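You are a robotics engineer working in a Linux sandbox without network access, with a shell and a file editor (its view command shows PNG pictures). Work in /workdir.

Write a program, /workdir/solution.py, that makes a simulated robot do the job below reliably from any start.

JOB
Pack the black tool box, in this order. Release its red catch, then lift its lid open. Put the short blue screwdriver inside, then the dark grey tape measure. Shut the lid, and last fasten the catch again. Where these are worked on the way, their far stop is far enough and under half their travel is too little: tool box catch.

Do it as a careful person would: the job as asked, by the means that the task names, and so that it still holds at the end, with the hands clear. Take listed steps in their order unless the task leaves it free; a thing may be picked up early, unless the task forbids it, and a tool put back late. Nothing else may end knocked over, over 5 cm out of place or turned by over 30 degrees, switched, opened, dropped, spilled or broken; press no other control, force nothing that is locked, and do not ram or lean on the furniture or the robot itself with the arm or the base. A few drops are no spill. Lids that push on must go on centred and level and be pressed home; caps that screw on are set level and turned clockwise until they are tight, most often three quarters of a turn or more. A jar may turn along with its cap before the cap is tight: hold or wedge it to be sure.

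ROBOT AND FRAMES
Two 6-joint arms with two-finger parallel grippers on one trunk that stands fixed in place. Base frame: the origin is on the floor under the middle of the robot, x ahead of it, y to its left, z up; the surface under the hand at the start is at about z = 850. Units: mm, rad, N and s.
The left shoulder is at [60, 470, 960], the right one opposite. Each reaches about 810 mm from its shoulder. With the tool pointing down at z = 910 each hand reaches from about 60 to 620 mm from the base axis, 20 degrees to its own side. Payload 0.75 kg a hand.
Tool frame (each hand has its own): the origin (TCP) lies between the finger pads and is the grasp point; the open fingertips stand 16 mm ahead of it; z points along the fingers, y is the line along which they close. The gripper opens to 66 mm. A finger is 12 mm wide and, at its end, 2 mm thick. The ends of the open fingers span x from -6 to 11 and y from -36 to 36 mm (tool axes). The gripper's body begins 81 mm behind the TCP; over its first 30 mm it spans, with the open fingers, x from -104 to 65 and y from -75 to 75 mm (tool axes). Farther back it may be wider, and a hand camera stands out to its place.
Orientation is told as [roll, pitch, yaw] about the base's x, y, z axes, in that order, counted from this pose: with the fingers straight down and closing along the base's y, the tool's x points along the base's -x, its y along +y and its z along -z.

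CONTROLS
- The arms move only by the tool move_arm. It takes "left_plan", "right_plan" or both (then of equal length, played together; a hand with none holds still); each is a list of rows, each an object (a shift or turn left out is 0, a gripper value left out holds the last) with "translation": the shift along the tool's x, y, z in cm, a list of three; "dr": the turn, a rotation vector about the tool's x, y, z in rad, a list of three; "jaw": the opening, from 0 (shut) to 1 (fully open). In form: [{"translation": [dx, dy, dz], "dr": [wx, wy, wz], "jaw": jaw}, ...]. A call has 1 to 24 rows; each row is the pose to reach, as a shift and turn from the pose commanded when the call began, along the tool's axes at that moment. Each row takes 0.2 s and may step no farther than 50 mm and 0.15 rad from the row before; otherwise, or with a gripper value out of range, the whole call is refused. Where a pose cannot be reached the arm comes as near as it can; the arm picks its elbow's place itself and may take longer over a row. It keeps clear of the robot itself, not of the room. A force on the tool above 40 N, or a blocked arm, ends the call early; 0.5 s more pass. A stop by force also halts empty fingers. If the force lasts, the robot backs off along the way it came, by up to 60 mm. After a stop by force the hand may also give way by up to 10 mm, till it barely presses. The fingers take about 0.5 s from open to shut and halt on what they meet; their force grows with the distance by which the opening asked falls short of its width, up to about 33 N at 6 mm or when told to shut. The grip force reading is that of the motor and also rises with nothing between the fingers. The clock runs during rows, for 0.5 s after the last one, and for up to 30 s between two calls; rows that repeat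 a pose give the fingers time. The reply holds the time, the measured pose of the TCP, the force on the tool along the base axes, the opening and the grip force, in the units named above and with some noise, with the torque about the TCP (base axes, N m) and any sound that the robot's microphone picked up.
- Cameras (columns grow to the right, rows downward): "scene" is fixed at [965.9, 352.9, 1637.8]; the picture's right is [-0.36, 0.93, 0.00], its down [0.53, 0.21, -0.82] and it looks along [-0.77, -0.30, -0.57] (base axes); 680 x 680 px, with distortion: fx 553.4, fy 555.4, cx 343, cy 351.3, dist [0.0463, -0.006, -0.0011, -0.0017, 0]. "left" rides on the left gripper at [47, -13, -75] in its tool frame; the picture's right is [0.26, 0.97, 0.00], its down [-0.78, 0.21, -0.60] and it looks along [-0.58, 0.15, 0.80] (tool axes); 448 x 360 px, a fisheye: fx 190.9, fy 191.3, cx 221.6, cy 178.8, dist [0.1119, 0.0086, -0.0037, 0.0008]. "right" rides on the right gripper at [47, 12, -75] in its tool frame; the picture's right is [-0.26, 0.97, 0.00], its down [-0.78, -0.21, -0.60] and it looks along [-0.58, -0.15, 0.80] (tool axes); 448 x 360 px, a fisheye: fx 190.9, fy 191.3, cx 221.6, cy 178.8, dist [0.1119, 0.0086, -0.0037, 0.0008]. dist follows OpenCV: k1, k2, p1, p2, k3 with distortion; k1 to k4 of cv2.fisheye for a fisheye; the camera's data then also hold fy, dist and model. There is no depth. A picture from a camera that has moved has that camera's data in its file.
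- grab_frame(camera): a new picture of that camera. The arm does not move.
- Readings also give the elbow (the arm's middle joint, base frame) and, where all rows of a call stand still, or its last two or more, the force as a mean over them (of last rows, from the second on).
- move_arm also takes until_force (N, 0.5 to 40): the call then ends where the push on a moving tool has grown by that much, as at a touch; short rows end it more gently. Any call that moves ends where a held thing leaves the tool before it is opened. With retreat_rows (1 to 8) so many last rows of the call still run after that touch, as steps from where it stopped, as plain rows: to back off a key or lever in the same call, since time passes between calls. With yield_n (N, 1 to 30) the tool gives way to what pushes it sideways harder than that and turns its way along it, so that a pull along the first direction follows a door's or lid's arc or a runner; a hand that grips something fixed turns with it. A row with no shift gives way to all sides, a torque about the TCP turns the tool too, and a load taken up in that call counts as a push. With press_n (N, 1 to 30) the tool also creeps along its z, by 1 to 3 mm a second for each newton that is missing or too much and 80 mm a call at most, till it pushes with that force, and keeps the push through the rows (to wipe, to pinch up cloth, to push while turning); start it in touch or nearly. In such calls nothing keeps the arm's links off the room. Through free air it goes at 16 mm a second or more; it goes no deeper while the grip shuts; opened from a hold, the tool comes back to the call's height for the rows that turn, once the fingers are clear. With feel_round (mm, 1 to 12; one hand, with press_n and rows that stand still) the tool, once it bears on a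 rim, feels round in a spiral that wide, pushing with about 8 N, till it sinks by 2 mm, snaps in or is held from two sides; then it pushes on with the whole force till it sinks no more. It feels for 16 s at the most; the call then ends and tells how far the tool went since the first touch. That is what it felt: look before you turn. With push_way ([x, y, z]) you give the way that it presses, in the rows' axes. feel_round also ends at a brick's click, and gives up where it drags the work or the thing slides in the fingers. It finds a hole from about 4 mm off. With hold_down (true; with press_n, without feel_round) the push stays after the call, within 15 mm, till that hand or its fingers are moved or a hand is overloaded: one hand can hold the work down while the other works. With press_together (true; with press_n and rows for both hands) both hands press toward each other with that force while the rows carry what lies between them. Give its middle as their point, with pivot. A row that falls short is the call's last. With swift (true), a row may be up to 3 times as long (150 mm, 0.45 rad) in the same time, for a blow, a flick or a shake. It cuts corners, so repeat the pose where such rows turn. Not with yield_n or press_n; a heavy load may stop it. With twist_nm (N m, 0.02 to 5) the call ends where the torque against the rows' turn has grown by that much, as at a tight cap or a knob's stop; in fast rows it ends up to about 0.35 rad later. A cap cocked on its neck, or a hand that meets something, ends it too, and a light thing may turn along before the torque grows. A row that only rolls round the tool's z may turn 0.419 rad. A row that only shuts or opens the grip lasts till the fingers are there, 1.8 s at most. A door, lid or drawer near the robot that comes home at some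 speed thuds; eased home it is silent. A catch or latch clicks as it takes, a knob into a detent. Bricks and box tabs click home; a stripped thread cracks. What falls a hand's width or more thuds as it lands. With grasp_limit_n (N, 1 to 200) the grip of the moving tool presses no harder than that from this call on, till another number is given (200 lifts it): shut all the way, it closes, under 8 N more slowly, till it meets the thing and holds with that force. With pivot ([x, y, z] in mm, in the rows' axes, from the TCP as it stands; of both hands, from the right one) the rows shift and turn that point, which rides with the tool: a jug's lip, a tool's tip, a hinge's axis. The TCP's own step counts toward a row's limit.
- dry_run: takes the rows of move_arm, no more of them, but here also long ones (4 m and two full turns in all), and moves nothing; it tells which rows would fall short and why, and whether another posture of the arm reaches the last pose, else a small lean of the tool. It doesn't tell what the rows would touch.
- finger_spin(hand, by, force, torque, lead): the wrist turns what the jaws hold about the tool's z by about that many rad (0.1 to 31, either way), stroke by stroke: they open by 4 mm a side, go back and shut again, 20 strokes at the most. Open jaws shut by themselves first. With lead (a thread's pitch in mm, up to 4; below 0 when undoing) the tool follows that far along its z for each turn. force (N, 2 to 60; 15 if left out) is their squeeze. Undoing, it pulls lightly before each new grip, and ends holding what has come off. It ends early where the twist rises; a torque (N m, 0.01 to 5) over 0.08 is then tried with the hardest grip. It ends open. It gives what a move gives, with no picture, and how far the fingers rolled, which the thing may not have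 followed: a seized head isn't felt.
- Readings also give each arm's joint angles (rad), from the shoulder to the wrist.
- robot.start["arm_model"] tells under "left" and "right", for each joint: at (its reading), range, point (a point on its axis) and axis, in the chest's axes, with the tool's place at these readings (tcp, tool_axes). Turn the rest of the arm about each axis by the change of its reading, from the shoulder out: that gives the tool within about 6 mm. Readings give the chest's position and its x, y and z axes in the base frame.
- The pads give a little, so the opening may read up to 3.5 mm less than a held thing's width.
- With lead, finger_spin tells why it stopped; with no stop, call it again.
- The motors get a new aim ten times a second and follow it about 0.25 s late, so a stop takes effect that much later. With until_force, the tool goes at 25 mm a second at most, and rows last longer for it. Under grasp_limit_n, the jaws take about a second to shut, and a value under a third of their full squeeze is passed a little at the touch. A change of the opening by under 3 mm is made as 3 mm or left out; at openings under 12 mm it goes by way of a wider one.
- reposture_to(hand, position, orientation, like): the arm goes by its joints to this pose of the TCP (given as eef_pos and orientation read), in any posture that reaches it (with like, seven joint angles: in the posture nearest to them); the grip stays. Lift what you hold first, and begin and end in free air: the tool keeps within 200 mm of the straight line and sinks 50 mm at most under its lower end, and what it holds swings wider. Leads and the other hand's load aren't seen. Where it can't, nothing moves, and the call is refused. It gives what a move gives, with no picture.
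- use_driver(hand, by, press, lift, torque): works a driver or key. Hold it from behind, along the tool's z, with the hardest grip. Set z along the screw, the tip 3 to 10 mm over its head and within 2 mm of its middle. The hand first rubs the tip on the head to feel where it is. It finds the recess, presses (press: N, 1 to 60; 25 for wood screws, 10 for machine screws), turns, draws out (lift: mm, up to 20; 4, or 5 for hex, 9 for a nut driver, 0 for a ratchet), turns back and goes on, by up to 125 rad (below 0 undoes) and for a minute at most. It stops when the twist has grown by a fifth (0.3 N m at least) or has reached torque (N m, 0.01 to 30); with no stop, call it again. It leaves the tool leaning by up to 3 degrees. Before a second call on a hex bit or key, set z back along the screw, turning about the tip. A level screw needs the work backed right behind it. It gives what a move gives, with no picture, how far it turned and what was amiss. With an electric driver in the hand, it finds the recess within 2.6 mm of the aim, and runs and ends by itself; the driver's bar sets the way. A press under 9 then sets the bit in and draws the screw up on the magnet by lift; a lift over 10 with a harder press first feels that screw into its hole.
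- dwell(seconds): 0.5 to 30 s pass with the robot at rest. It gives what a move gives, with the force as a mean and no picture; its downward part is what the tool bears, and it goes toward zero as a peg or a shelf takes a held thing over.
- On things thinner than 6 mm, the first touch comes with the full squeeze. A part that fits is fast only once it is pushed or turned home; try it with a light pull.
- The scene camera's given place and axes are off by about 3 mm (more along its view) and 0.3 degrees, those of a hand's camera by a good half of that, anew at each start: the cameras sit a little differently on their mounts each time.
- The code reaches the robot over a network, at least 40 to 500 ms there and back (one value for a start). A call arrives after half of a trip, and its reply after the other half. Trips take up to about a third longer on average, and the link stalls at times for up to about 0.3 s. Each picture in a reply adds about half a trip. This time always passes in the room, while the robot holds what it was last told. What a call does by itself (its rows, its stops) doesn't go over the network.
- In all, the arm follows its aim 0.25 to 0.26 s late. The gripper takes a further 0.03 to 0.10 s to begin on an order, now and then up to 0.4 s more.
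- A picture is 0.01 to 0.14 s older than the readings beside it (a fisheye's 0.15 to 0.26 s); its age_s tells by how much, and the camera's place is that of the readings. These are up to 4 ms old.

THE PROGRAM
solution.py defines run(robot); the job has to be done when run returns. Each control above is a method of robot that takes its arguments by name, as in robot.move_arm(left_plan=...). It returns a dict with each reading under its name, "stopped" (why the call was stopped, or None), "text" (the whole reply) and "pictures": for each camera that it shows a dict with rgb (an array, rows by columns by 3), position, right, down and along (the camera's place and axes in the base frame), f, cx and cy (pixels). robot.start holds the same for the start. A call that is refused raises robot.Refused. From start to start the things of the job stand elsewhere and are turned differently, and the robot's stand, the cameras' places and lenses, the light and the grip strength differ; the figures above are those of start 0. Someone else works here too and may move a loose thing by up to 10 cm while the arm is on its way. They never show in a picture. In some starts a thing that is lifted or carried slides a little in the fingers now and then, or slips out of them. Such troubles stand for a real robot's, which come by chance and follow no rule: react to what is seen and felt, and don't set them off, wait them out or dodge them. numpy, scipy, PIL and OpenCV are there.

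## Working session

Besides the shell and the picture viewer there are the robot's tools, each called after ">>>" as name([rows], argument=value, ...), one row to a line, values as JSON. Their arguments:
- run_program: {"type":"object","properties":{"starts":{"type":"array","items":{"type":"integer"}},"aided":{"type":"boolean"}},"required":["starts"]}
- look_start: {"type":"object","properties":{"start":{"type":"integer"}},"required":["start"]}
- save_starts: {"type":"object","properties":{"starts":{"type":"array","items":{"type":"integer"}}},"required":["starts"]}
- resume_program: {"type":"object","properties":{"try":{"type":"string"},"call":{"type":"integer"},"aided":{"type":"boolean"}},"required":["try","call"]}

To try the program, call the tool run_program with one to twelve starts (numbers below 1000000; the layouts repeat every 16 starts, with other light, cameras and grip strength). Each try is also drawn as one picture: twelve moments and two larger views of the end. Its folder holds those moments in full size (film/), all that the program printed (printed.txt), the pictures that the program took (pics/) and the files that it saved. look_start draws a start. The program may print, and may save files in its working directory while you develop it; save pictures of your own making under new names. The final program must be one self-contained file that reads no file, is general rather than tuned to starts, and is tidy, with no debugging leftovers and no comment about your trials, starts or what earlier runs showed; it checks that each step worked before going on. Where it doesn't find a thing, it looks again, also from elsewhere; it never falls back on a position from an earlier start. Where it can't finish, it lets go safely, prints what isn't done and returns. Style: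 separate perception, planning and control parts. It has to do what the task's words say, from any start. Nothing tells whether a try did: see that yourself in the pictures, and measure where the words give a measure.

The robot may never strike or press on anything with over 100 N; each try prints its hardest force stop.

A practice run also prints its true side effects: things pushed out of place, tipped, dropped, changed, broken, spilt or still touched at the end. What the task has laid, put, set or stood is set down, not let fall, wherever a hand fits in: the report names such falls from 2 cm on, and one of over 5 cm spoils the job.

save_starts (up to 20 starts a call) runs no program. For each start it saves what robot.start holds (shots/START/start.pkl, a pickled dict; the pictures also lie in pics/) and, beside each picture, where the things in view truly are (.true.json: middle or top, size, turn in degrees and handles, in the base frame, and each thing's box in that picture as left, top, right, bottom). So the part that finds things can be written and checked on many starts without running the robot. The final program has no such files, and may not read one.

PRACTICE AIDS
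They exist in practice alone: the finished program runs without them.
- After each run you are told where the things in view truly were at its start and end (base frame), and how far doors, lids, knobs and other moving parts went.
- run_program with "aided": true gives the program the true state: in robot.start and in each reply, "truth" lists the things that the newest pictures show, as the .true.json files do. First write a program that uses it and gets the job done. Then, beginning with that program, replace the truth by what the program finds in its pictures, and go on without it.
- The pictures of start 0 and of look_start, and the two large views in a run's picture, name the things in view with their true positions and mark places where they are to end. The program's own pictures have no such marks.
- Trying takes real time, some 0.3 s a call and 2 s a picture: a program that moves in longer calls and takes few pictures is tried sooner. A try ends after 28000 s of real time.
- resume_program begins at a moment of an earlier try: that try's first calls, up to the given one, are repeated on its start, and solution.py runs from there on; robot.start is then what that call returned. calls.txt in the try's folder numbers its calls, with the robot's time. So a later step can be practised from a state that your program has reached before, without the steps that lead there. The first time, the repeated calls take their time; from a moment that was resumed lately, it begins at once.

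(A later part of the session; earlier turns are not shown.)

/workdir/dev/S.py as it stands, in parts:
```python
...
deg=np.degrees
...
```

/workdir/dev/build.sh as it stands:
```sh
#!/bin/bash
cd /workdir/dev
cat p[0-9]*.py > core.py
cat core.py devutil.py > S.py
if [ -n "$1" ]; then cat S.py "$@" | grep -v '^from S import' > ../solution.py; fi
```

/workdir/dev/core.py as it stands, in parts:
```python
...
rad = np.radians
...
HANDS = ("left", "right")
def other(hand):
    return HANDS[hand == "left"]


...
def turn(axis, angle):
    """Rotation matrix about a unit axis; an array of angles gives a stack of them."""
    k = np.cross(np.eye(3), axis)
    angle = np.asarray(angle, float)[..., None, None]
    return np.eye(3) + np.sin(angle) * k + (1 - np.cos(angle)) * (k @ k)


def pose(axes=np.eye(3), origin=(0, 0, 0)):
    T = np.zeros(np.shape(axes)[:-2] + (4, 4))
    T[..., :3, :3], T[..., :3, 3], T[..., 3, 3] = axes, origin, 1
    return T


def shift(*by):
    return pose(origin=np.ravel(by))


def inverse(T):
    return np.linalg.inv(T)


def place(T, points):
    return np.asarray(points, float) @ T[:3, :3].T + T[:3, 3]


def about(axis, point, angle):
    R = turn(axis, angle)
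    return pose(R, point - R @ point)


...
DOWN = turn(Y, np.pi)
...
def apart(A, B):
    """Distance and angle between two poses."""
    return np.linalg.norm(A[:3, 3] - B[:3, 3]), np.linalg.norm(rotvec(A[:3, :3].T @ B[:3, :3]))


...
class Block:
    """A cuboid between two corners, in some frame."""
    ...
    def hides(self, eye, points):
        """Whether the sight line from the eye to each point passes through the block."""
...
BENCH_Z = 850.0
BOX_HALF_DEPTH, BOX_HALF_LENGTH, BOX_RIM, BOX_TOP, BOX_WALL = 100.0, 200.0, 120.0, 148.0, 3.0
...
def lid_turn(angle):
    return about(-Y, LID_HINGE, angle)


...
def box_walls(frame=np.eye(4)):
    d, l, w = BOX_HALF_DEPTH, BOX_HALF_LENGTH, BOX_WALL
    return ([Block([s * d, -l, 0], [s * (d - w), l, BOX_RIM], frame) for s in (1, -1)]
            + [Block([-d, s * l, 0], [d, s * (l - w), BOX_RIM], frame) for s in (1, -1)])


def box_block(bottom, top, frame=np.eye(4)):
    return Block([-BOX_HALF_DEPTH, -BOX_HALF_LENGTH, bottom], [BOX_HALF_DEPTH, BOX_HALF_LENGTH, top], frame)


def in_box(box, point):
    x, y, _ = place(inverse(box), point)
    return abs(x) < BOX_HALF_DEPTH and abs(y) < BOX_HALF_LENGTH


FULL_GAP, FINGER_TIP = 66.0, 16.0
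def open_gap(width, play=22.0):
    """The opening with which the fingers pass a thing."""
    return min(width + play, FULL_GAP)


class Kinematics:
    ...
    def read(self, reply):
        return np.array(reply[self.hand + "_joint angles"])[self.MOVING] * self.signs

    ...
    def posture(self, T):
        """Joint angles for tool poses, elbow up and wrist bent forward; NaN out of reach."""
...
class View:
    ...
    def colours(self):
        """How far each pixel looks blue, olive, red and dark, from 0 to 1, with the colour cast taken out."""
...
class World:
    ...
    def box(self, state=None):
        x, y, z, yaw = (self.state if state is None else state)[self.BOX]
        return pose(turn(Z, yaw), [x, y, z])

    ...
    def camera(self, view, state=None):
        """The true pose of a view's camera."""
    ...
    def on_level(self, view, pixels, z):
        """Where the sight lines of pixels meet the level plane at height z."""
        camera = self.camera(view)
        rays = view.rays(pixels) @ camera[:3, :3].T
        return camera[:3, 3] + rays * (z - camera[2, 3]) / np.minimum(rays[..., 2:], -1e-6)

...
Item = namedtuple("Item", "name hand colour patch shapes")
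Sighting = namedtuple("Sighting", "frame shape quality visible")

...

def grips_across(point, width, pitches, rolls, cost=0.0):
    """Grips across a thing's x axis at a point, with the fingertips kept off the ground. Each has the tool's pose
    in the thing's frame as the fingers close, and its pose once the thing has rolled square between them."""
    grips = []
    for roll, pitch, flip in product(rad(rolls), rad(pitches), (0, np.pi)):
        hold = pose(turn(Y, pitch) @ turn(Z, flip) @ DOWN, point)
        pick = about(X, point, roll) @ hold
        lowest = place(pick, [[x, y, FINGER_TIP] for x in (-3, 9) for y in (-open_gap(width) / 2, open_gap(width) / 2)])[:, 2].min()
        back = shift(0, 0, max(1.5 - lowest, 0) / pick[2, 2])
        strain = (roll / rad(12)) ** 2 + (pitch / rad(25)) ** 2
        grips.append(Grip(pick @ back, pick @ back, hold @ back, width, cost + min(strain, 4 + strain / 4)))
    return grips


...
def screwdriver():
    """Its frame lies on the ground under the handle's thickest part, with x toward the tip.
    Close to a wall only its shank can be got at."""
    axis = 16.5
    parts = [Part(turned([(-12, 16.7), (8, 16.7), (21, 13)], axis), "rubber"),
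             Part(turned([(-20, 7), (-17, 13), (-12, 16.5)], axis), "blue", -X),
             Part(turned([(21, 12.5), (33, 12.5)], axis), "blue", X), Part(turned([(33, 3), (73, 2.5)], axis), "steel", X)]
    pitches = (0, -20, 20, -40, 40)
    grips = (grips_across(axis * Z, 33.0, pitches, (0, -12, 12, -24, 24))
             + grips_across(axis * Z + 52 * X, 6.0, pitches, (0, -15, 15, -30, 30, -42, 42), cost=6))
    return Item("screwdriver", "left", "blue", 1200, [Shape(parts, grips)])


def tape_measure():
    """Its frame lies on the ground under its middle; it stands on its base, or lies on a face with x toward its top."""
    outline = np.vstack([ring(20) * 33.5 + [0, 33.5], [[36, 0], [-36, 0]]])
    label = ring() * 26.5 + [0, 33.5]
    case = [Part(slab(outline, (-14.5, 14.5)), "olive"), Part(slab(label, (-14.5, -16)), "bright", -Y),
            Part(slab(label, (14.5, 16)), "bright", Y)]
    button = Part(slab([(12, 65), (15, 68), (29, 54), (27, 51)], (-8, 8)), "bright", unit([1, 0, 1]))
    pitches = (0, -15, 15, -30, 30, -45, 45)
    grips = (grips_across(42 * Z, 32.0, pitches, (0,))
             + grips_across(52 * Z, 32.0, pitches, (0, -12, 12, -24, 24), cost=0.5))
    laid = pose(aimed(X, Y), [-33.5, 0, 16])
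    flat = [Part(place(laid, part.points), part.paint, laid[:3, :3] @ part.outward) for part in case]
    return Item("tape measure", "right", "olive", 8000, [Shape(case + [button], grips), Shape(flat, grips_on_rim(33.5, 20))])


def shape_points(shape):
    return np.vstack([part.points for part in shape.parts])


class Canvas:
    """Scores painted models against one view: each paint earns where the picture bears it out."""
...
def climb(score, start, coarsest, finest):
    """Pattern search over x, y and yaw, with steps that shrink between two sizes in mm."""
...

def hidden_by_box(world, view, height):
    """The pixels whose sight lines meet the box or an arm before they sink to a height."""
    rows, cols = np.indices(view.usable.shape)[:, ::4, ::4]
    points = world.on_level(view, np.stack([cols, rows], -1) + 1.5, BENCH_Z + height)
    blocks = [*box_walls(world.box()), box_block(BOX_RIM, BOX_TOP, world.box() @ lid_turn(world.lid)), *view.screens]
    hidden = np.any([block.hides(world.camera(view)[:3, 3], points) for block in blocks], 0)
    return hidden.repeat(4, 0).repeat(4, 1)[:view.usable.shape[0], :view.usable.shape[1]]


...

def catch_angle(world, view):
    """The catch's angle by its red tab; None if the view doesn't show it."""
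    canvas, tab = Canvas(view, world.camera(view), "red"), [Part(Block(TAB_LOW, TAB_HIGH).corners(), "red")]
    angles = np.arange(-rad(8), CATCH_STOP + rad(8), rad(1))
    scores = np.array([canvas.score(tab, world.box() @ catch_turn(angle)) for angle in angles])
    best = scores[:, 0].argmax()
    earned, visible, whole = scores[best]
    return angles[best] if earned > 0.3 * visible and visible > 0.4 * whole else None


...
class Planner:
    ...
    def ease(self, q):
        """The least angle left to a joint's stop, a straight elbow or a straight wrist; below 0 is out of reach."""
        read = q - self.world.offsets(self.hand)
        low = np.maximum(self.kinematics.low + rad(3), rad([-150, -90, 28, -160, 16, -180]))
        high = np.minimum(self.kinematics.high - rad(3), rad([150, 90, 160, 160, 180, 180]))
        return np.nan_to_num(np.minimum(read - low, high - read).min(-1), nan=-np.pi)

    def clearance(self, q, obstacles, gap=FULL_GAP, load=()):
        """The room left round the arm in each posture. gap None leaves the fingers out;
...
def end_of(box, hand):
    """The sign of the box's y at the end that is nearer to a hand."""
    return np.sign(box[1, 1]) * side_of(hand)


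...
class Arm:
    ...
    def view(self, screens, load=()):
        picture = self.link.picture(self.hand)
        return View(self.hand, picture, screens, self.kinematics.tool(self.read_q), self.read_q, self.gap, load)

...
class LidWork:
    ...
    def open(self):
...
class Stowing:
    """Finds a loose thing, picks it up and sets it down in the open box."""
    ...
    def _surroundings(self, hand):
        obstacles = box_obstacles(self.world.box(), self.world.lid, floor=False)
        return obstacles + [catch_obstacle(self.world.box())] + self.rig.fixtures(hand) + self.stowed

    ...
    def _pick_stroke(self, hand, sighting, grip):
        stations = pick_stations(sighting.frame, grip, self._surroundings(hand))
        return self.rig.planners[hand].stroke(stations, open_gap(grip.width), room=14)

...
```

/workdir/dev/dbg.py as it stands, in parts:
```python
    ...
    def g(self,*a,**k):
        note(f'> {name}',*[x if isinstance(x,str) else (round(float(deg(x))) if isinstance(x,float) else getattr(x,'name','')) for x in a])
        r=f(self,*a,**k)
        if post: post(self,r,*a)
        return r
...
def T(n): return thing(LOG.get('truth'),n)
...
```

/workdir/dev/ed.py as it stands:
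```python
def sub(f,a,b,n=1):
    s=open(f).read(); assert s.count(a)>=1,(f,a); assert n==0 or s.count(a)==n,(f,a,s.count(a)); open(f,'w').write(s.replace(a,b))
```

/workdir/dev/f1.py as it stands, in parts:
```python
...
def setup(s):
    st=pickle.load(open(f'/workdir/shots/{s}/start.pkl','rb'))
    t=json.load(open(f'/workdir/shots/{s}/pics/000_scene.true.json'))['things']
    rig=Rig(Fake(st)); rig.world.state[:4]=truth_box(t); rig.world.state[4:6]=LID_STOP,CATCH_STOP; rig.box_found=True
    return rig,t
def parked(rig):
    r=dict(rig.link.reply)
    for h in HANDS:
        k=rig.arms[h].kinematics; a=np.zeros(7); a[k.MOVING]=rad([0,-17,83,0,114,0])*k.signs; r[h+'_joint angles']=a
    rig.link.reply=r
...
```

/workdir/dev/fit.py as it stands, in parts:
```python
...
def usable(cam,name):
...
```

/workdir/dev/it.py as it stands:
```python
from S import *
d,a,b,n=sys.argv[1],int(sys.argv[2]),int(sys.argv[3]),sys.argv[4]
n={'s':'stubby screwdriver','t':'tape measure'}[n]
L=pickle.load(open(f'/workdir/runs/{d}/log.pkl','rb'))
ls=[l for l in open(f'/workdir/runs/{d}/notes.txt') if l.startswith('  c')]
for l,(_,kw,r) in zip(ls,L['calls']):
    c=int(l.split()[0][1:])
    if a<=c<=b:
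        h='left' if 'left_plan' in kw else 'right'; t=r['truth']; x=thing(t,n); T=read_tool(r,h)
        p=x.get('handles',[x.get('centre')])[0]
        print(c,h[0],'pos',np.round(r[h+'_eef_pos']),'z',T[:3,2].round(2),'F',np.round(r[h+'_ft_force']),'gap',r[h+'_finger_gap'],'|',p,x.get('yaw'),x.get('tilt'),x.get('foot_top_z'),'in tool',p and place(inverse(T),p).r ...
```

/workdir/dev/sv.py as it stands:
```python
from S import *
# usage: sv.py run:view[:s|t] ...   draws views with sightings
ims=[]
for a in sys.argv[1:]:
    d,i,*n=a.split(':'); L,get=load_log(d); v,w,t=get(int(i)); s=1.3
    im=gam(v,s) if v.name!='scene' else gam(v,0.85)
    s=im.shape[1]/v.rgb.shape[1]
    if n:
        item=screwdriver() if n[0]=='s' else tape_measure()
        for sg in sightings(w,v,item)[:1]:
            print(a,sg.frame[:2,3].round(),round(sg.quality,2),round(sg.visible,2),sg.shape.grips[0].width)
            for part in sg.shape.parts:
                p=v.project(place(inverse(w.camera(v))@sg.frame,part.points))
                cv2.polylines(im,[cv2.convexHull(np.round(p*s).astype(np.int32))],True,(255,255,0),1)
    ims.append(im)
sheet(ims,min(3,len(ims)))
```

```bash
cd /workdir/dev; cat f1.py; cat mkb.py bench.py; python sv.py $(for i in $(grep -A200 'FORCED' ../runs/014_start34/notes.txt | grep '  view' | head -13 | awk '{print $2}'); do echo -n "014_start34:$i:s "; done | cut -d' ' -f1,2,4,7,8,10)
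```

```text
from S import *
import collections
class Fake:
    def __init__(s,st): s.start=st
def setup(s):
    st=pickle.load(open(f'/workdir/shots/{s}/start.pkl','rb'))
    t=json.load(open(f'/workdir/shots/{s}/pics/000_scene.true.json'))['things']
    rig=Rig(Fake(st)); rig.world.state[:4]=truth_box(t); rig.world.state[4:6]=LID_STOP,CATCH_STOP; rig.box_found=True
    return rig,t
def parked(rig):
    r=dict(rig.link.reply)
    for h in HANDS:
        k=rig.arms[h].kinematics; a=np.zeros(7); a[k.MOVING]=rad([0,-17,83,0,114,0])*k.signs; r[h+'_joint angles']=a
    rig.link.reply=r
if __name__=='__main__':
  rng=np.random.default_rng(1); res=collections.Counter()
  for s in range(int(sys.argv[1]),16,2):
    rig,t=setup(s); parked(rig); S=Stowing(rig)
    for item,n in ((screwdriver(),'stubby screwdriver'),(tape_measure(),'tape measure')):
        x=thing(t,n); c=np.array(x.get('handles',[x['centre']])[0])
        for k in range(9):
            d=np.zeros(2) if k==0 else unit(rng.normal(size=2))*rng.uniform(50,100)
            yaw=rad(x['yaw'])+(rng.uniform(-1,1) if k else 0)
            F=ground_frame(*(c[:2]+d),yaw); sh=item.shapes[0]
            gapb=box_block(0,120,rig.world.box()).distance(place(F,shape_points(sh))).min()
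            if gapb<5 or F[0,3]<230: continue
            t0=time.time()
            try:
                h,g=S._choose_grip(item,Sighting(F,sh,1,1)); r=(h,round(float(g.cost),1),round(float(S._pick_stroke(h,Sighting(F,sh,1,1),g).cost),1))
            except Trouble as e: r='FAIL'
            res[r=='FAIL']+=1
            if r=="FAIL" or r[1]+r[2]>3.5: print(s,n[:4],k,F[:2,3].round(),round(deg(yaw)),'gap',round(gapb),r,round(time.time()-t0,1),flush=True)
  print(res)
from S import *
import re
B=[]
for p in sorted(glob.glob('/workdir/runs/01[0-9]_*/notes.txt')+glob.glob('/workdir/runs/0[2-9][0-9]_*/notes.txt')):
    d=p.split('/')[-2]; L=None; v=None; last=None; n=0
    for l in open(p):
        if l.startswith('  view'): v=int(l.split()[1])
        m=re.match(r'  SEE (\w+) ',l)
        if not m: continue
        if L is None: L=pickle.load(open(p.replace('notes.txt','log.pkl'),'rb'))
        e=L['views'][v]
        if e['truth'] is None: break
        x=thing(e['truth'],'stubby screwdriver' if m[1][0]=='s' else 'tape measure')
        key=(m[1],tuple(np.round(e['args'][1]['position'],-1)),x and tuple(x['centre']))
        lost=(not x) or x['centre'][2]<800
        n+=lost
        if key==last or (lost and n>25): continue
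        last=key; B.append((d,v,m[1][0],e,x,{k:L['start'][k] for k in ('arm_model','chest axes','chest position')}))
print(len(B)); pickle.dump(B,open('/workdir/tmp/bench.pkl','wb'))
from S import *
import multiprocessing as mp
B=pickle.load(open('/workdir/tmp/bench.pkl','rb'))
items={'s':screwdriver(),'t':tape_measure()}
def one(k):
    d,i,n,e,x,st=B[k]; w=World({h:Kinematics(h,st) for h in HANDS}); w.state,w.spread=e['state'].copy(),e['spread'].copy()
    a=e['args']; v=View(a[0],a[1],[Block(-h,h,f) for f,h in e['screens']],*a[2:]); t0=time.time()
    r=sightings(w,v,items[n]); dt=time.time()-t0
    if not x or x['centre'][2]<800: return (d,i,n,'FALSE' if r else 'none',r and round(r[0].quality*r[0].visible,2),0,0,dt,0)
    p=np.array(x.get('handles',[x['centre']])[0])
    px=v.project(place(inverse(w.camera(v)),p)); inview=sample(cv2.erode(v.usable,np.ones((15,15),np.uint8)),px[None])[0]>.5 and not any(b.hides(w.camera(v)[:3,3],p[None])[0] for b in box_walls(w.box()))
    if not r: return (d,i,n,'MISS' if inview else 'none',0,0,0,dt,0)
    s=r[0]; yaw=deg(np.arctan2(s.frame[1,0],s.frame[0,0])); flat=n=='t' and x['tilt']>45
    dy=(yaw-x['yaw']+180)%360-180 if n=='s' else (yaw-x['yaw']+90*flat+90)%180-90
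    dp=np.linalg.norm(s.frame[:2,3]-p[:2]); ok=dp<20 and abs(dy)<9 and (n=='s' or flat==(s.shape is items['t'].shapes[1]))
    return (d,i,n,'ok' if ok else 'BAD',round(s.quality*s.visible,2),round(dp),round(dy),dt,round(np.linalg.norm(w.camera(v)[:3,3]-p)))
if __name__=='__main__':
    ks=[k for k in range(len(B)) if len(sys.argv)<2 or B[k][2] in sys.argv[1]]
    R=mp.Pool(2).map(one,ks); pickle.dump(R,open('/workdir/tmp/res.pkl','wb'))
    for n in 'st':
        r=[x for x in R if x[2]==n]
        if not r: continue
        ok=[x for x in r if x[3]=='ok']
        print(n,{k:sum(x[3]==k for x in r) for k in ('ok','BAD','MISS','FALSE','none')},'yaw',np.percentile([abs(x[6]) for x in ok],[50,90]),'pos',np.percentile([x[5] for x in ok],[50,90]),'q',np.percentile([x[4] for x in ok],[0,5,50]).round(2),'time',np.percentile([x[7] for x in r],[50,100]).round(2))
        print('  '+' '.join(f"{x[0][:3]}_start{x[0][9:]}:{x[1]}:{n}({x[3][0]},{x[4]},{x[5]},{x[6]})" for x in [x for x in r if x[3] in('BAD','MISS','FALSE')][:22]))
```

View /workdir/tmp/a.png

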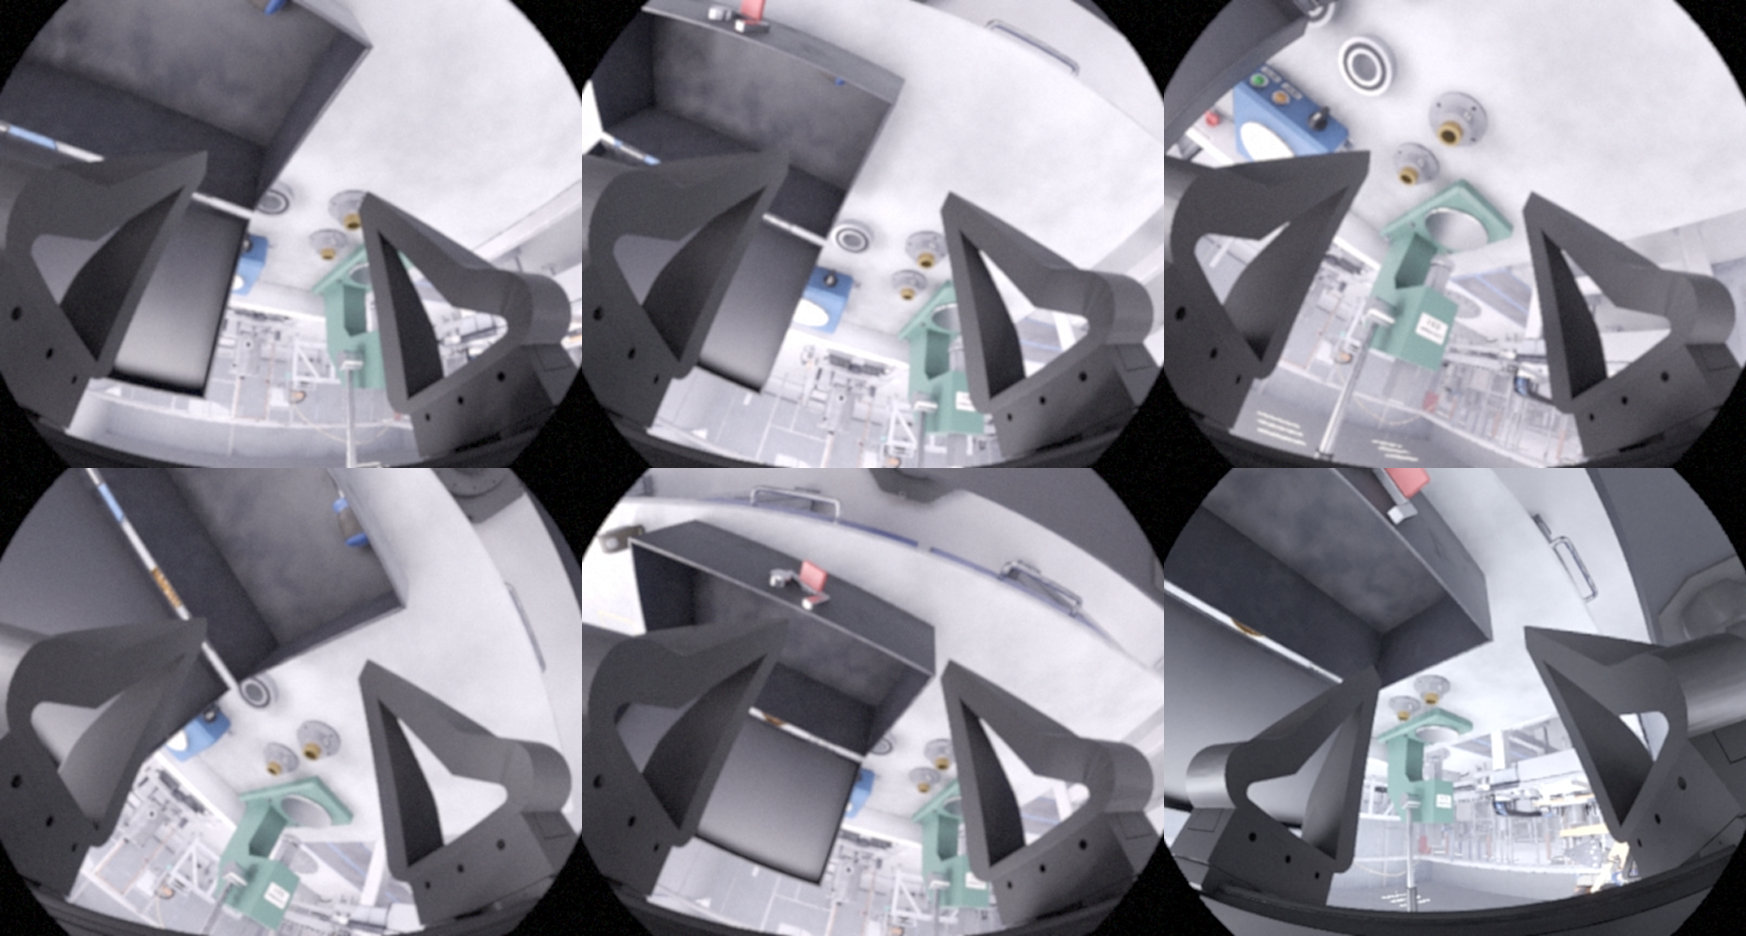

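```bash
cd /workdir/dev; python it.py 010_start38 57 66 s | cut -c1-200 | head -4; cat > f4.py <<'EOF'
from f1 import *
import multiprocessing as mp
def sample_pose(rng,shape,end):
    pts=shape_points(shape)
    while True:
        yaw=rng.uniform(-np.pi,np.pi); p=pts@turn(Z,yaw).T
        lo=-np.array([97,197])-p[:,:2].min(0); hi=np.array([97,197])-p[:,:2].max(0)
        c=np.array([rng.normal(10,55),end*rng.normal(120,55)])
        return pose(turn(Z,yaw),[*np.clip(c,lo+.5,hi-.5),3]),np.minimum(np.clip(c,lo,hi)-lo,hi-np.clip(c,lo,hi))
def one(a):
    s,which,k=a; rng=np.random.default_rng(s); rig,t=setup(s); parked(rig); S=Stowing(rig); rig.park=lambda h:None
    item=screwdriver() if which=='s' else tape_measure(); sh=item.shapes[k]; box=rig.world.box(); out=[]
    for _ in range(10):
        F,gap=sample_pose(rng,sh,end_of(box,item.hand)); sg=Sighting(box@F,sh,1,1)
        best=None
        for h in (item.hand,other(item.hand)):
            c=[g.cost+S._pick_stroke(h,sg,g).cost for g in sh.grips]
            if np.isfinite(min(c)): best=(h[0],sh.grips[np.argmin(c)].width,round(min(c))); break
        out.append((s,F[:2,3].round().tolist(),round(deg(np.arctan2(F[1,0],F[0,0]))),gap.round().tolist(),best))
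    return out
if __name__=='__main__':
    R=sum(mp.Pool(2).map(one,[(s,sys.argv[1],int(sys.argv[2])) for s in range(16)]),[])
    print(collections.Counter(r[-1] and r[-1][:2] for r in R))
    for r in [r for r in R if not r[-1]][:int(sys.argv[3])]: print(r[:-1])
EOF
./build.sh; time python f4.py s 0 25; python f4.py t 0 0; python f4.py t 1 0
```

```text
57 l pos [436. 337. 869.] z [-0.04 -0.02 -1.  ] F [ 6. -3.  9.] gap 33.6 | [436.0, 333.0, 866.0] 110.0 2 [849.0, 884.0] in tool [4. 1. 3.] box [452.0, -32.0, 912.0]
58 l pos [435. 336. 936.] z [-0.05 -0.03 -1.  ] F [ 0.  0. -0.] gap 0.0 | [467.0, 335.0, 867.0] 111.0 100 [837.0, 891.0] in tool [ 15. -32.  68.] box [452.0, -32.0, 912.0]
59 l pos [435. 336. 936.] z [-0.05 -0.03 -1.  ] F [-1. -0.  1.] gap 55.2 | [467.0, 335.0, 867.0] 111.0 100 [837.0, 891.0] in tool [ 15. -32.  68.] box [452.0, -32.0, 912.0]
60 l pos [ 435.  336. 1002.] z [-0.06 -0.03 -1.  ] F [-1. -1. -9.] gap 55.2 | [467.0, 335.0, 867.0] 111.0 100 [837.0, 891.0] in tool [ 15. -37. 133.] box [452.0, -32.0, 912.0]
Counter({('l', 33.0): 77, None: 56, ('l', 6.0): 15, ('r', 6.0): 6, ('r', 33.0): 6})
(0, [3.0, 140.0], 49, [45.0, 0.0])
(0, [-19.0, 140.0], -174, [5.0, 39.0])
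(0, [-24.0, 122.0], 157, [5.0, 43.0])
(0, [67.0, 113.0], -72, [5.0, 63.0])
(0, [-15.0, 132.0], 173, [9.0, 47.0])
(1, [12.0, -150.0], -170, [36.0, 29.0])
(1, [78.0, -124.0], -79, [0.0, 0.0])
(2, [75.0, -155.0], -147, [0.0, 0.0])
(2, [53.0, -128.0], -112, [24.0, 0.0])
(2, [54.0, -103.0], 57, [0.0, 73.0])
(2, [-34.0, -145.0], -24, [42.0, 20.0])
(2, [40.0, -87.0], 48, [6.0, 89.0])
(2, [-39.0, -149.0], -39, [37.0, 0.0])
(2, [24.0, -143.0], 4, [0.0, 37.0])
(2, [53.0, -129.0], -65, [11.0, 0.0])
(3, [-33.0, -143.0], -149, [0.0, 14.0])
(3, [40.0, -176.0], 141, [36.0, 0.0])
(4, [0.0, -177.0], 160, [28.0, 0.0])
(4, [23.0, -177.0], 16, [3.0, 0.0])
(5, [72.0, -125.0], -77, [5.0, 0.0])
(5, [-33.0, -155.0], -33, [43.0, 0.0])
(5, [56.0, -30.0], 65, [8.0, 146.0])
(6, [61.0, -156.0], 63, [0.0, 20.0])
(6, [26.0, -144.0], -136, [50.0, 0.0])
(8, [-76.0, -110.0], 104, [0.0, 66.0])
Counter({('r', 32.0): 106, None: 50, ('l', 32.0): 4})
Counter({None: 132, ('r', 64.0): 27, ('l', 64.0): 1})
real	0m30.982s
user	0m57.937s
sys	0m0.076s
```

```bash
cd /workdir/dev; cat > f5.py <<'EOF'
from f4 import *
def fam(point,width,play,pitches,rolls,headings,lift=0):
    G=[]
    for hd,roll,pitch,flip in product(rad(headings),rad(rolls),rad(pitches),(0,np.pi)):
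        pick=pose(turn(Z,hd)@turn(X,roll)@turn(Y,pitch)@turn(Z,flip)@DOWN,point)@shift(0,0,-lift)
        gap=min(width+play,66)
        lowest=place(pick,[[x,y,16] for x in(-3,9) for y in(-gap/2,gap/2)])[:,2].min()
        G.append(pick@shift(0,0,-max(1.5-lowest,0)/pick[2,2]))
    return np.array(G),min(width+play,66)
P=(0,-15,15,-30,30,-45,45)
F={'old':fam([0,0,17],33,22,(0,-20,20,-40,40),(0,-12,12,-24,24),[0]),
 'tight':fam([0,0,17],33,12,P,(0,-12,12,-24,24,-34,34),[0]),
 'skew':fam([0,0,17],33,22,P,(0,-12,12,-24,24),[-25,25]),
 'front':fam([25,0,14],25,14,P,(0,-12,12,-24,24,-34,34),[0]),
 'shank':fam([48,0,9],6,16,P,(0,-12,12,-24,24,-34,34),[0]),
 'shankskew':fam([52,0,9],6,22,P,(0,-12,12,-24,24),[-40,40,-20,20]),
 'long':fam([6,0,17],53,13,P,(0,-10,10,-20,20),[90],19)}
def one(s):
    rng=np.random.default_rng(s); rig,t=setup(s); parked(rig); S=Stowing(rig)
    item=screwdriver(); sh=item.shapes[0]; box=rig.world.box(); out=[]
    for _ in range(14):
        Fr,gap=sample_pose(rng,sh,end_of(box,item.hand)); r={}
        for n,(G,g) in F.items():
            best=-99
            for h in HANDS:
                p=rig.planners[h]; T=box@Fr@G; ob=S._surroundings(h); c=np.full(len(G),99.)
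                for U in (T,T@shift(0,0,-30),shift(0,0,60)@T@shift(0,0,-30)):
                    q=p.kinematics.posture(U); ok=(p.ease(q)>0)&(c>-5); c[~ok]=-99
                    if ok.any(): c[ok]=np.minimum(c[ok],p.clearance(q[ok],ob,g))
                best=max(best,c.max())
            r[n]=best
        out.append((s,Fr[:2,3].round().tolist(),round(deg(np.arctan2(Fr[1,0],Fr[0,0]))),gap.round().tolist(),r))
    return out
if __name__=='__main__':
    R=sum(mp.Pool(2).map(one,range(16)),[]); pickle.dump(R,open('/workdir/tmp/f5.pkl','wb'))
    for thr in (2.8,-1,-4):
        print(thr,{n:round(np.mean([r[-1][n]>thr for r in R]),2) for n in F},'all',np.mean([max(r[-1].values())>thr for r in R]).round(2))
        for combo in (('old','shank'),('old','shank','long'),('old','shankskew','shank'),('old','shankskew','shank','long'),('tight','shank','long'),('tight','shank','shankskew','long')):
            print('    ',combo,np.mean([max(r[-1][n] for n in combo)>thr for r in R]).round(2))
    for r in [r for r in R if max(r[-1].values())<-1][:20]: print(r[:-1])
EOF
time python f5.py
```

```text
2.8 {'old': np.float64(0.5), 'tight': np.float64(0.58), 'skew': np.float64(0.57), 'front': np.float64(0.56), 'shank': np.float64(0.48), 'shankskew': np.float64(0.5), 'long': np.float64(0.77)} all 0.92
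     ('old', 'shank') 0.65
     ('old', 'shank', 'long') 0.88
     ('old', 'shankskew', 'shank') 0.69
     ('old', 'shankskew', 'shank', 'long') 0.9
     ('tight', 'shank', 'long') 0.91
     ('tight', 'shank', 'shankskew', 'long') 0.92
-1 {'old': np.float64(0.83), 'tight': np.float64(0.91), 'skew': np.float64(0.92), 'front': np.float64(0.89), 'shank': np.float64(0.84), 'shankskew': np.float64(0.92), 'long': np.float64(0.97)} all 1.0
     ('old', 'shank') 0.96
     ('old', 'shank', 'long') 1.0
     ('old', 'shankskew', 'shank') 0.98
     ('old', 'shankskew', 'shank', 'long') 1.0
     ('tight', 'shank', 'long') 1.0
     ('tight', 'shank', 'shankskew', 'long') 1.0
-4 {'old': np.float64(1.0), 'tight': np.float64(1.0), 'skew': np.float64(1.0), 'front': np.float64(1.0), 'shank': np.float64(1.0), 'shankskew': np.float64(1.0), 'long': np.float64(1.0)} all 1.0
     ('old', 'shank') 1.0
     ('old', 'shank', 'long') 1.0
     ('old', 'shankskew', 'shank') 1.0
     ('old', 'shankskew', 'shank', 'long') 1.0
     ('tight', 'shank', 'long') 1.0
     ('tight', 'shank', 'shankskew', 'long') 1.0
real	0m25.021s
user	0m45.984s
sys	0m2.695s
```

```bash
cd /workdir/dev; python - <<'EOF'
s=open('f5.py').read()
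s=s.replace("def one(s):","""def thick(box):
    return [Block([s*97,-230,0],[s*130,230,120],box) for s in (1,-1)]+[Block([-130,s*197,0],[130,s*230,120],box) for s in (1,-1)]
def one(s):""").replace("ob=S._surroundings(h);","ob=S._surroundings(h)+thick(box);").replace("c>-5","c>-9").replace("{n:round(np.mean([r[-1][n]>thr for r in R]),2)","{n:round(float(np.mean([r[-1][n]>thr for r in R])),2)")
open('f5.py','w').write(s)
EOF
time python f5.py
```

```text
2.8 {'old': 0.5, 'tight': 0.58, 'skew': 0.57, 'front': 0.55, 'shank': 0.47, 'shankskew': 0.49, 'long': 0.77} all 0.92
     ('old', 'shank') 0.65
     ('old', 'shank', 'long') 0.88
     ('old', 'shankskew', 'shank') 0.68
     ('old', 'shankskew', 'shank', 'long') 0.89
     ('tight', 'shank', 'long') 0.9
     ('tight', 'shank', 'shankskew', 'long') 0.91
-1 {'old': 0.61, 'tight': 0.69, 'skew': 0.69, 'front': 0.67, 'shank': 0.58, 'shankskew': 0.61, 'long': 0.85} all 0.96
     ('old', 'shank') 0.73
     ('old', 'shank', 'long') 0.95
     ('old', 'shankskew', 'shank') 0.76
     ('old', 'shankskew', 'shank', 'long') 0.95
     ('tight', 'shank', 'long') 0.96
     ('tight', 'shank', 'shankskew', 'long') 0.96
-4 {'old': 0.66, 'tight': 0.76, 'skew': 0.76, 'front': 0.73, 'shank': 0.66, 'shankskew': 0.75, 'long': 0.89} all 0.97
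     ('old', 'shank') 0.77
     ('old', 'shank', 'long') 0.97
     ('old', 'shankskew', 'shank') 0.81
     ('old', 'shankskew', 'shank', 'long') 0.97
     ('tight', 'shank', 'long') 0.97
     ('tight', 'shank', 'shankskew', 'long') 0.97
(2, [75.0, -155.0], -147, [0.0, 0.0])
(2, [53.0, -128.0], -112, [24.0, 0.0])
(6, [61.0, -156.0], 63, [0.0, 20.0])
(8, [-75.0, -149.0], -38, [0.0, 0.0])
(9, [-75.0, -166.0], -23, [0.0, 0.0])
(9, [-74.0, -175.0], 102, [4.0, 0.0])
(11, [75.0, -142.0], -134, [0.0, 0.0])
(11, [7.0, -161.0], -155, [37.0, 2.0])
(11, [60.0, -109.0], 62, [0.0, 67.0])
real	0m27.141s
user	0m49.020s
sys	0m2.309s
```

```bash
cd /workdir/dev; grep -B1 'SEE scre' ../runs/014_start52/notes.txt | grep -v '^--' | paste - - | cut -c1-150 | tail -16
```

```text
  view 13 left	  SEE scre [367.0, 282.0, 866.0] -100.0 0 [([368.0, 282.0], -104, 33, 0.47, 1.0), ([367.0, 282.0], -102, 33, 0.47, 1.0)]
  view 14 left	  SEE scre [367.0, 282.0, 866.0] -100.0 0 [([369.0, 280.0], -102, 33, 0.52, 1.0), ([369.0, 280.0], -102, 33, 0.51, 1.0)]
  view 15 left	  SEE scre [367.0, 282.0, 866.0] -100.0 0 [([369.0, 280.0], -100, 33, 0.52, 1.0), ([369.0, 280.0], -100, 33, 0.52, 1.0)]
> _find screwdriver left 	  SEE scre [247.0, 121.0, 874.0] 71.0 100 [([223.0, 115.0], -150, 33, 0.56, 0.59)]
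  view 17 left	  SEE scre [247.0, 121.0, 874.0] 71.0 100 [([185.0, 120.0], 3, 33, 0.47, 0.69)]
> _find screwdriver left 	  SEE scre [247.0, 121.0, 874.0] 71.0 100 [([185.0, 119.0], 0, 33, 0.46, 0.69)]
  view 19 left	  SEE scre [247.0, 121.0, 874.0] 71.0 100 []
> _find screwdriver left 	  SEE scre [247.0, 121.0, 874.0] 71.0 100 []
  view 21 left	  SEE scre [247.0, 121.0, 874.0] 71.0 100 []
  view 22 left	  SEE scre [247.0, 121.0, 874.0] 71.0 100 []
  view 23 left	  SEE scre [247.0, 121.0, 874.0] 71.0 100 []
  view 24 left	  SEE scre [247.0, 121.0, 874.0] 71.0 100 []
  view 25 left	  SEE scre [247.0, 121.0, 874.0] 71.0 100 []
  view 26 left	  SEE scre [247.0, 121.0, 874.0] 71.0 100 [([215.0, 116.0], 30, 33, 0.55, 0.68)]
```

```bash
cd /workdir/dev; python sv.py 014_start52:16:s 014_start52:17:s 014_start52:26:s
```

```text
014_start52:16:s [223. 115.] 0.56 0.59 33.0
014_start52:17:s [185. 120.] 0.47 0.69 33.0
014_start52:26:s [215. 116.] 0.55 0.68 33.0
```

View /workdir/tmp/a.png

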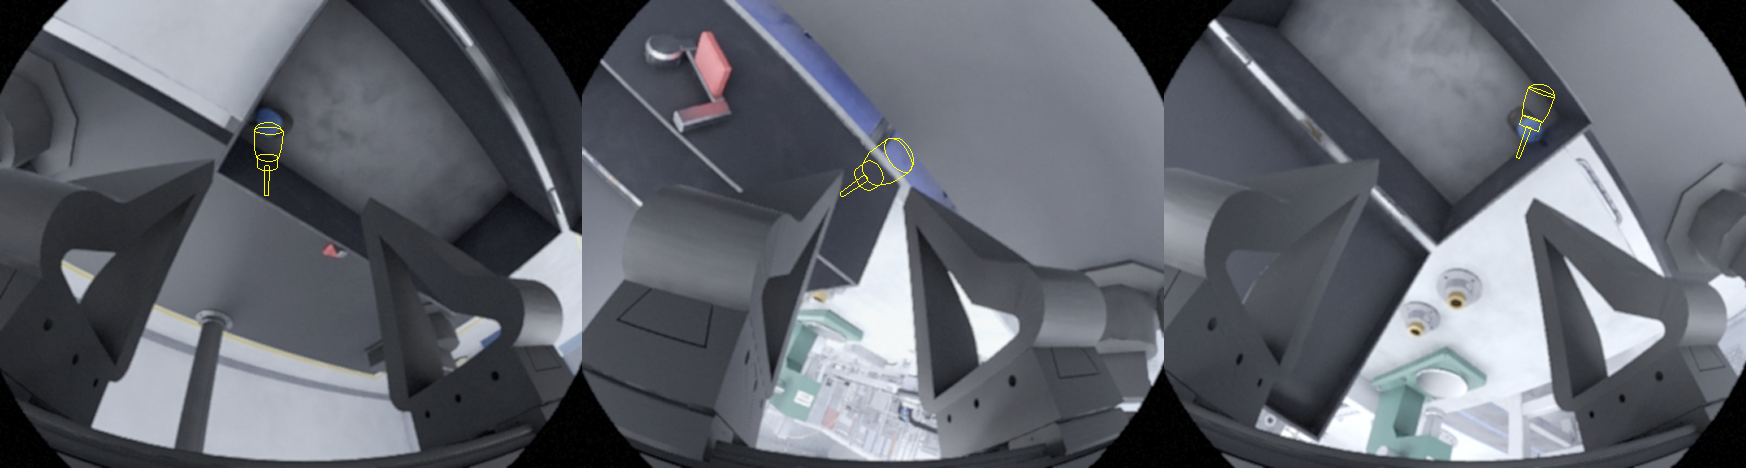

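```bash
cd /workdir/dev; cat ed.py; mkdir -p ../bak/c14 && cp p*.py ../bak/c14/; python - <<'EOF'
from ed import sub
sub('p2c_things.py','''def grips_across(point, width, pitches, rolls, cost=0.0):
    """Grips across a thing's x axis at a point, with the fingertips kept off the ground. Each has the tool's pose
    in the thing's frame as the fingers close, and its pose once the thing has rolled square between them."""
    grips = []
    for roll, pitch, flip in product(rad(rolls), rad(pitches), (0, np.pi)):
        hold = pose(turn(Y, pitch) @ turn(Z, flip) @ DOWN, point)
        pick = about(X, point, roll) @ hold
        lowest = place(pick, [[x, y, FINGER_TIP] for x in (-3, 9) for y in (-open_gap(width) / 2, open_gap(width) / 2)])[:, 2].min()
        back = shift(0, 0, max(1.5 - lowest, 0) / pick[2, 2])
''','''def grips_at(point, width, pitches, rolls, cost=0.0, heading=0.0, floor=1.5):
    """Grips at a point, across the thing's x axis unless a heading turns them, with the fingertips kept above a floor.
    Each has the tool's pose in the thing's frame as the fingers close, and once the thing has rolled square in them."""
    grips, tips = [], [[x, side * open_gap(width) / 2, FINGER_TIP] for x in (-3, 9) for side in (1, -1)]
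    for roll, pitch, flip in product(rad(rolls), rad(pitches), (0, np.pi)):
        hold = pose(turn(Y, pitch) @ turn(Z, heading + flip) @ DOWN, point)
        pick = about(X, point, roll) @ hold
        back = shift(0, 0, max(floor - place(pick, tips)[:, 2].min(), 0) / pick[2, 2])
''')
sub('p2c_things.py','''    Close to a wall only its shank can be got at."""''','''    Close to a wall it can only be taken by the two ends of its handle, or by its shank."""''')
sub('p2c_things.py','''    grips = (grips_across(axis * Z, 33.0, pitches, (0, -12, 12, -24, 24))
             + grips_across(axis * Z + 52 * X, 6.0, pitches, (0, -15, 15, -30, 30, -42, 42), cost=6))''','''    grips = (grips_at([0, 0, axis], 33.0, pitches, (0, -12, 12, -24, 24))
             + grips_at([6, 0, axis], 53.0, (0, -10, 12, 22), (0, -15, 15, -30, 30, -42, 42), 4, np.pi / 2, floor=12)
             + grips_at([48, 0, 10], 6.0, pitches, (0, -15, 15, -30, 30), 8))''')
sub('p2c_things.py','''    grips = (grips_across(42 * Z, 32.0, pitches, (0,))
             + grips_across(52 * Z, 32.0, pitches, (0, -12, 12, -24, 24), cost=0.5))''','''    grips = grips_at(42 * Z, 32.0, pitches, (0,)) + grips_at(52 * Z, 32.0, pitches, (0, -12, 12, -24, 24), 0.5)''')
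s=open('p2c_things.py').read()
a=s.index('def hidden_by_box'); b=s.index('def catch_angle')
s=s[:a]+'''def through_wall(box, points):
    """How far a thing's points would have to move to lie all inside the box or all outside it."""
    out = (np.abs(place(inverse(box), points)[:, :2]) - [BOX_HALF_DEPTH, BOX_HALF_LENGTH]).max(1)
    return max(min(out.max() + BOX_WALL, -out.min()), 0)


class Search:
    """Looks for an item in one view."""

    def __init__(self, world, view, item):
        self.world, self.view, self.item = world, view, item
        self.eye, self.height = world.camera(view)[:3, 3], shape_points(item.shapes[0])[:, 2].max() / 2
        self.canvas = Canvas(view, world.camera(view), item.colour, self._hidden())

    def _hidden(self):
        """The pixels whose sight lines meet the box or an arm before they sink to the item's height."""
        box, (height, width) = self.world.box(), self.view.usable.shape
        rows, cols = np.indices((height, width))[:, ::4, ::4]
        points = self.world.on_level(self.view, np.stack([cols, rows], -1) + 1.5, BENCH_Z + self.height)
        blocks = [*box_walls(box), box_block(BOX_RIM, BOX_TOP, box @ lid_turn(self.world.lid)), *self.view.screens]
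        hidden = np.any([block.hides(self.eye, points) for block in blocks], 0)
        return hidden.repeat(4, 0).repeat(4, 1)[:height, :width]

    def _patches(self):
        """Where patches of the item's colour and of a fitting size lie."""
        labels, _ = ndimage.label((self.view.colours[self.item.colour] > 0.5) & self.canvas.usable)
        for label in 1 + np.flatnonzero(np.bincount(labels.ravel())[1:] > 8):
            pixels = np.argwhere(labels == label)[:, ::-1]
            spot = self.world.on_level(self.view, pixels.mean(0), BENCH_Z + self.height)
            distance = np.linalg.norm(spot - self.eye)
            share = len(pixels) * (distance / self.view.lens["f"]) ** 2 / self.item.patch
            if self.eye[2] - spot[2] > 0.45 * distance and 0.04 < share < 1 and 120 < spot[0] < 700 and abs(spot[1]) < 750:
                yield spot

    def _lay(self, shape, spot):
        """The frame near a spot in which a shape fits the picture best, without reaching through the box's wall."""
        box, points = self.world.box(), shape_points(shape)
        ground = BENCH_Z + BOX_WALL * in_box(box, spot)

        def frame(at):
            return pose(turn(Z, at[2]), [at[0], at[1], ground])

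        def score(at):
            earned, _, whole = self.canvas.score(shape.parts, frame(at))
            return earned - 0.02 * whole * max(through_wall(box, place(frame(at), points)) - 4, 0)

        anchors = [part.points.mean(0) for part in shape.parts if part.paint == self.item.colour]
        starts = [max((np.r_[(spot - turn(Z, yaw) @ anchor)[:2], yaw] for anchor in anchors
                       for yaw in rad(sector + np.array([0, 15, 30]))), key=score) for sector in range(0, 360, 45)]
        rough = sorted((climb(score, start, 6, 3) for start in starts), key=score)
        return frame(max((climb(score, start, 1.5, 0.75) for start in rough[-2:]), key=score))

    def best(self):
        """The place on the bench or in the box where the item's model fits best; None if it fits nowhere."""
        best, most = None, 0
        for spot, shape in product(self._patches(), self.item.shapes):
            frame = self._lay(shape, spot)
            earned, visible, whole = self.canvas.score(shape.parts, frame)
            merit = earned * np.linalg.norm(spot - self.eye) ** 2
            if earned > 0.3 * whole and visible > 0.45 * whole and merit > most:
                best, most = Sighting(frame, shape, visible / whole), merit
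        return best

    def again(self, earlier):
        """The item seen anew, lying as it did; the earlier sighting if its place is out of sight; else None."""
        _, visible, whole = self.canvas.score(earlier.shape.parts, earlier.frame)
        if visible < 0.65 * whole:
            return earlier
        sighting = self.best()
        if sighting is None or sighting.shape is not earlier.shape:
            return None
        distance, angle = apart(sighting.frame, earlier.frame)
        return sighting if distance < 20 and angle < rad(25) else None


'''+s[b:]
s=s.replace('"frame shape quality visible"','"frame shape visible"')
open('p2c_things.py','w').write(s)
EOF
grep -n 'sightings\|seen_again\|hidden_by' *.py | grep -v '^S.py\|^core.py'
```

```text
def sub(f,a,b,n=1):
    s=open(f).read(); assert s.count(a)>=1,(f,a); assert n==0 or s.count(a)==n,(f,a,s.count(a)); open(f,'w').write(s.replace(a,b))
bench.py:8:    r=sightings(w,v,items[n]); dt=time.time()-t0
dbg.py:25:_sightings=sightings
dbg.py:26:def sightings(world,view,item):
dbg.py:27:    r=_sightings(world,view,item); x=T('stubby screwdriver' if item.name[0]=='s' else 'tape measure')
p6_job.py:223:            for sighting in sightings(self.world, view, item):
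p6_job.py:263:            seen = seen_again(sightings(self.world, self.rig.hand_view(hand), item), sighting)
sv.py:2:# usage: sv.py run:view[:s|t] ...   draws views with sightings
sv.py:10:        for sg in sightings(w,v,item)[:1]:
```

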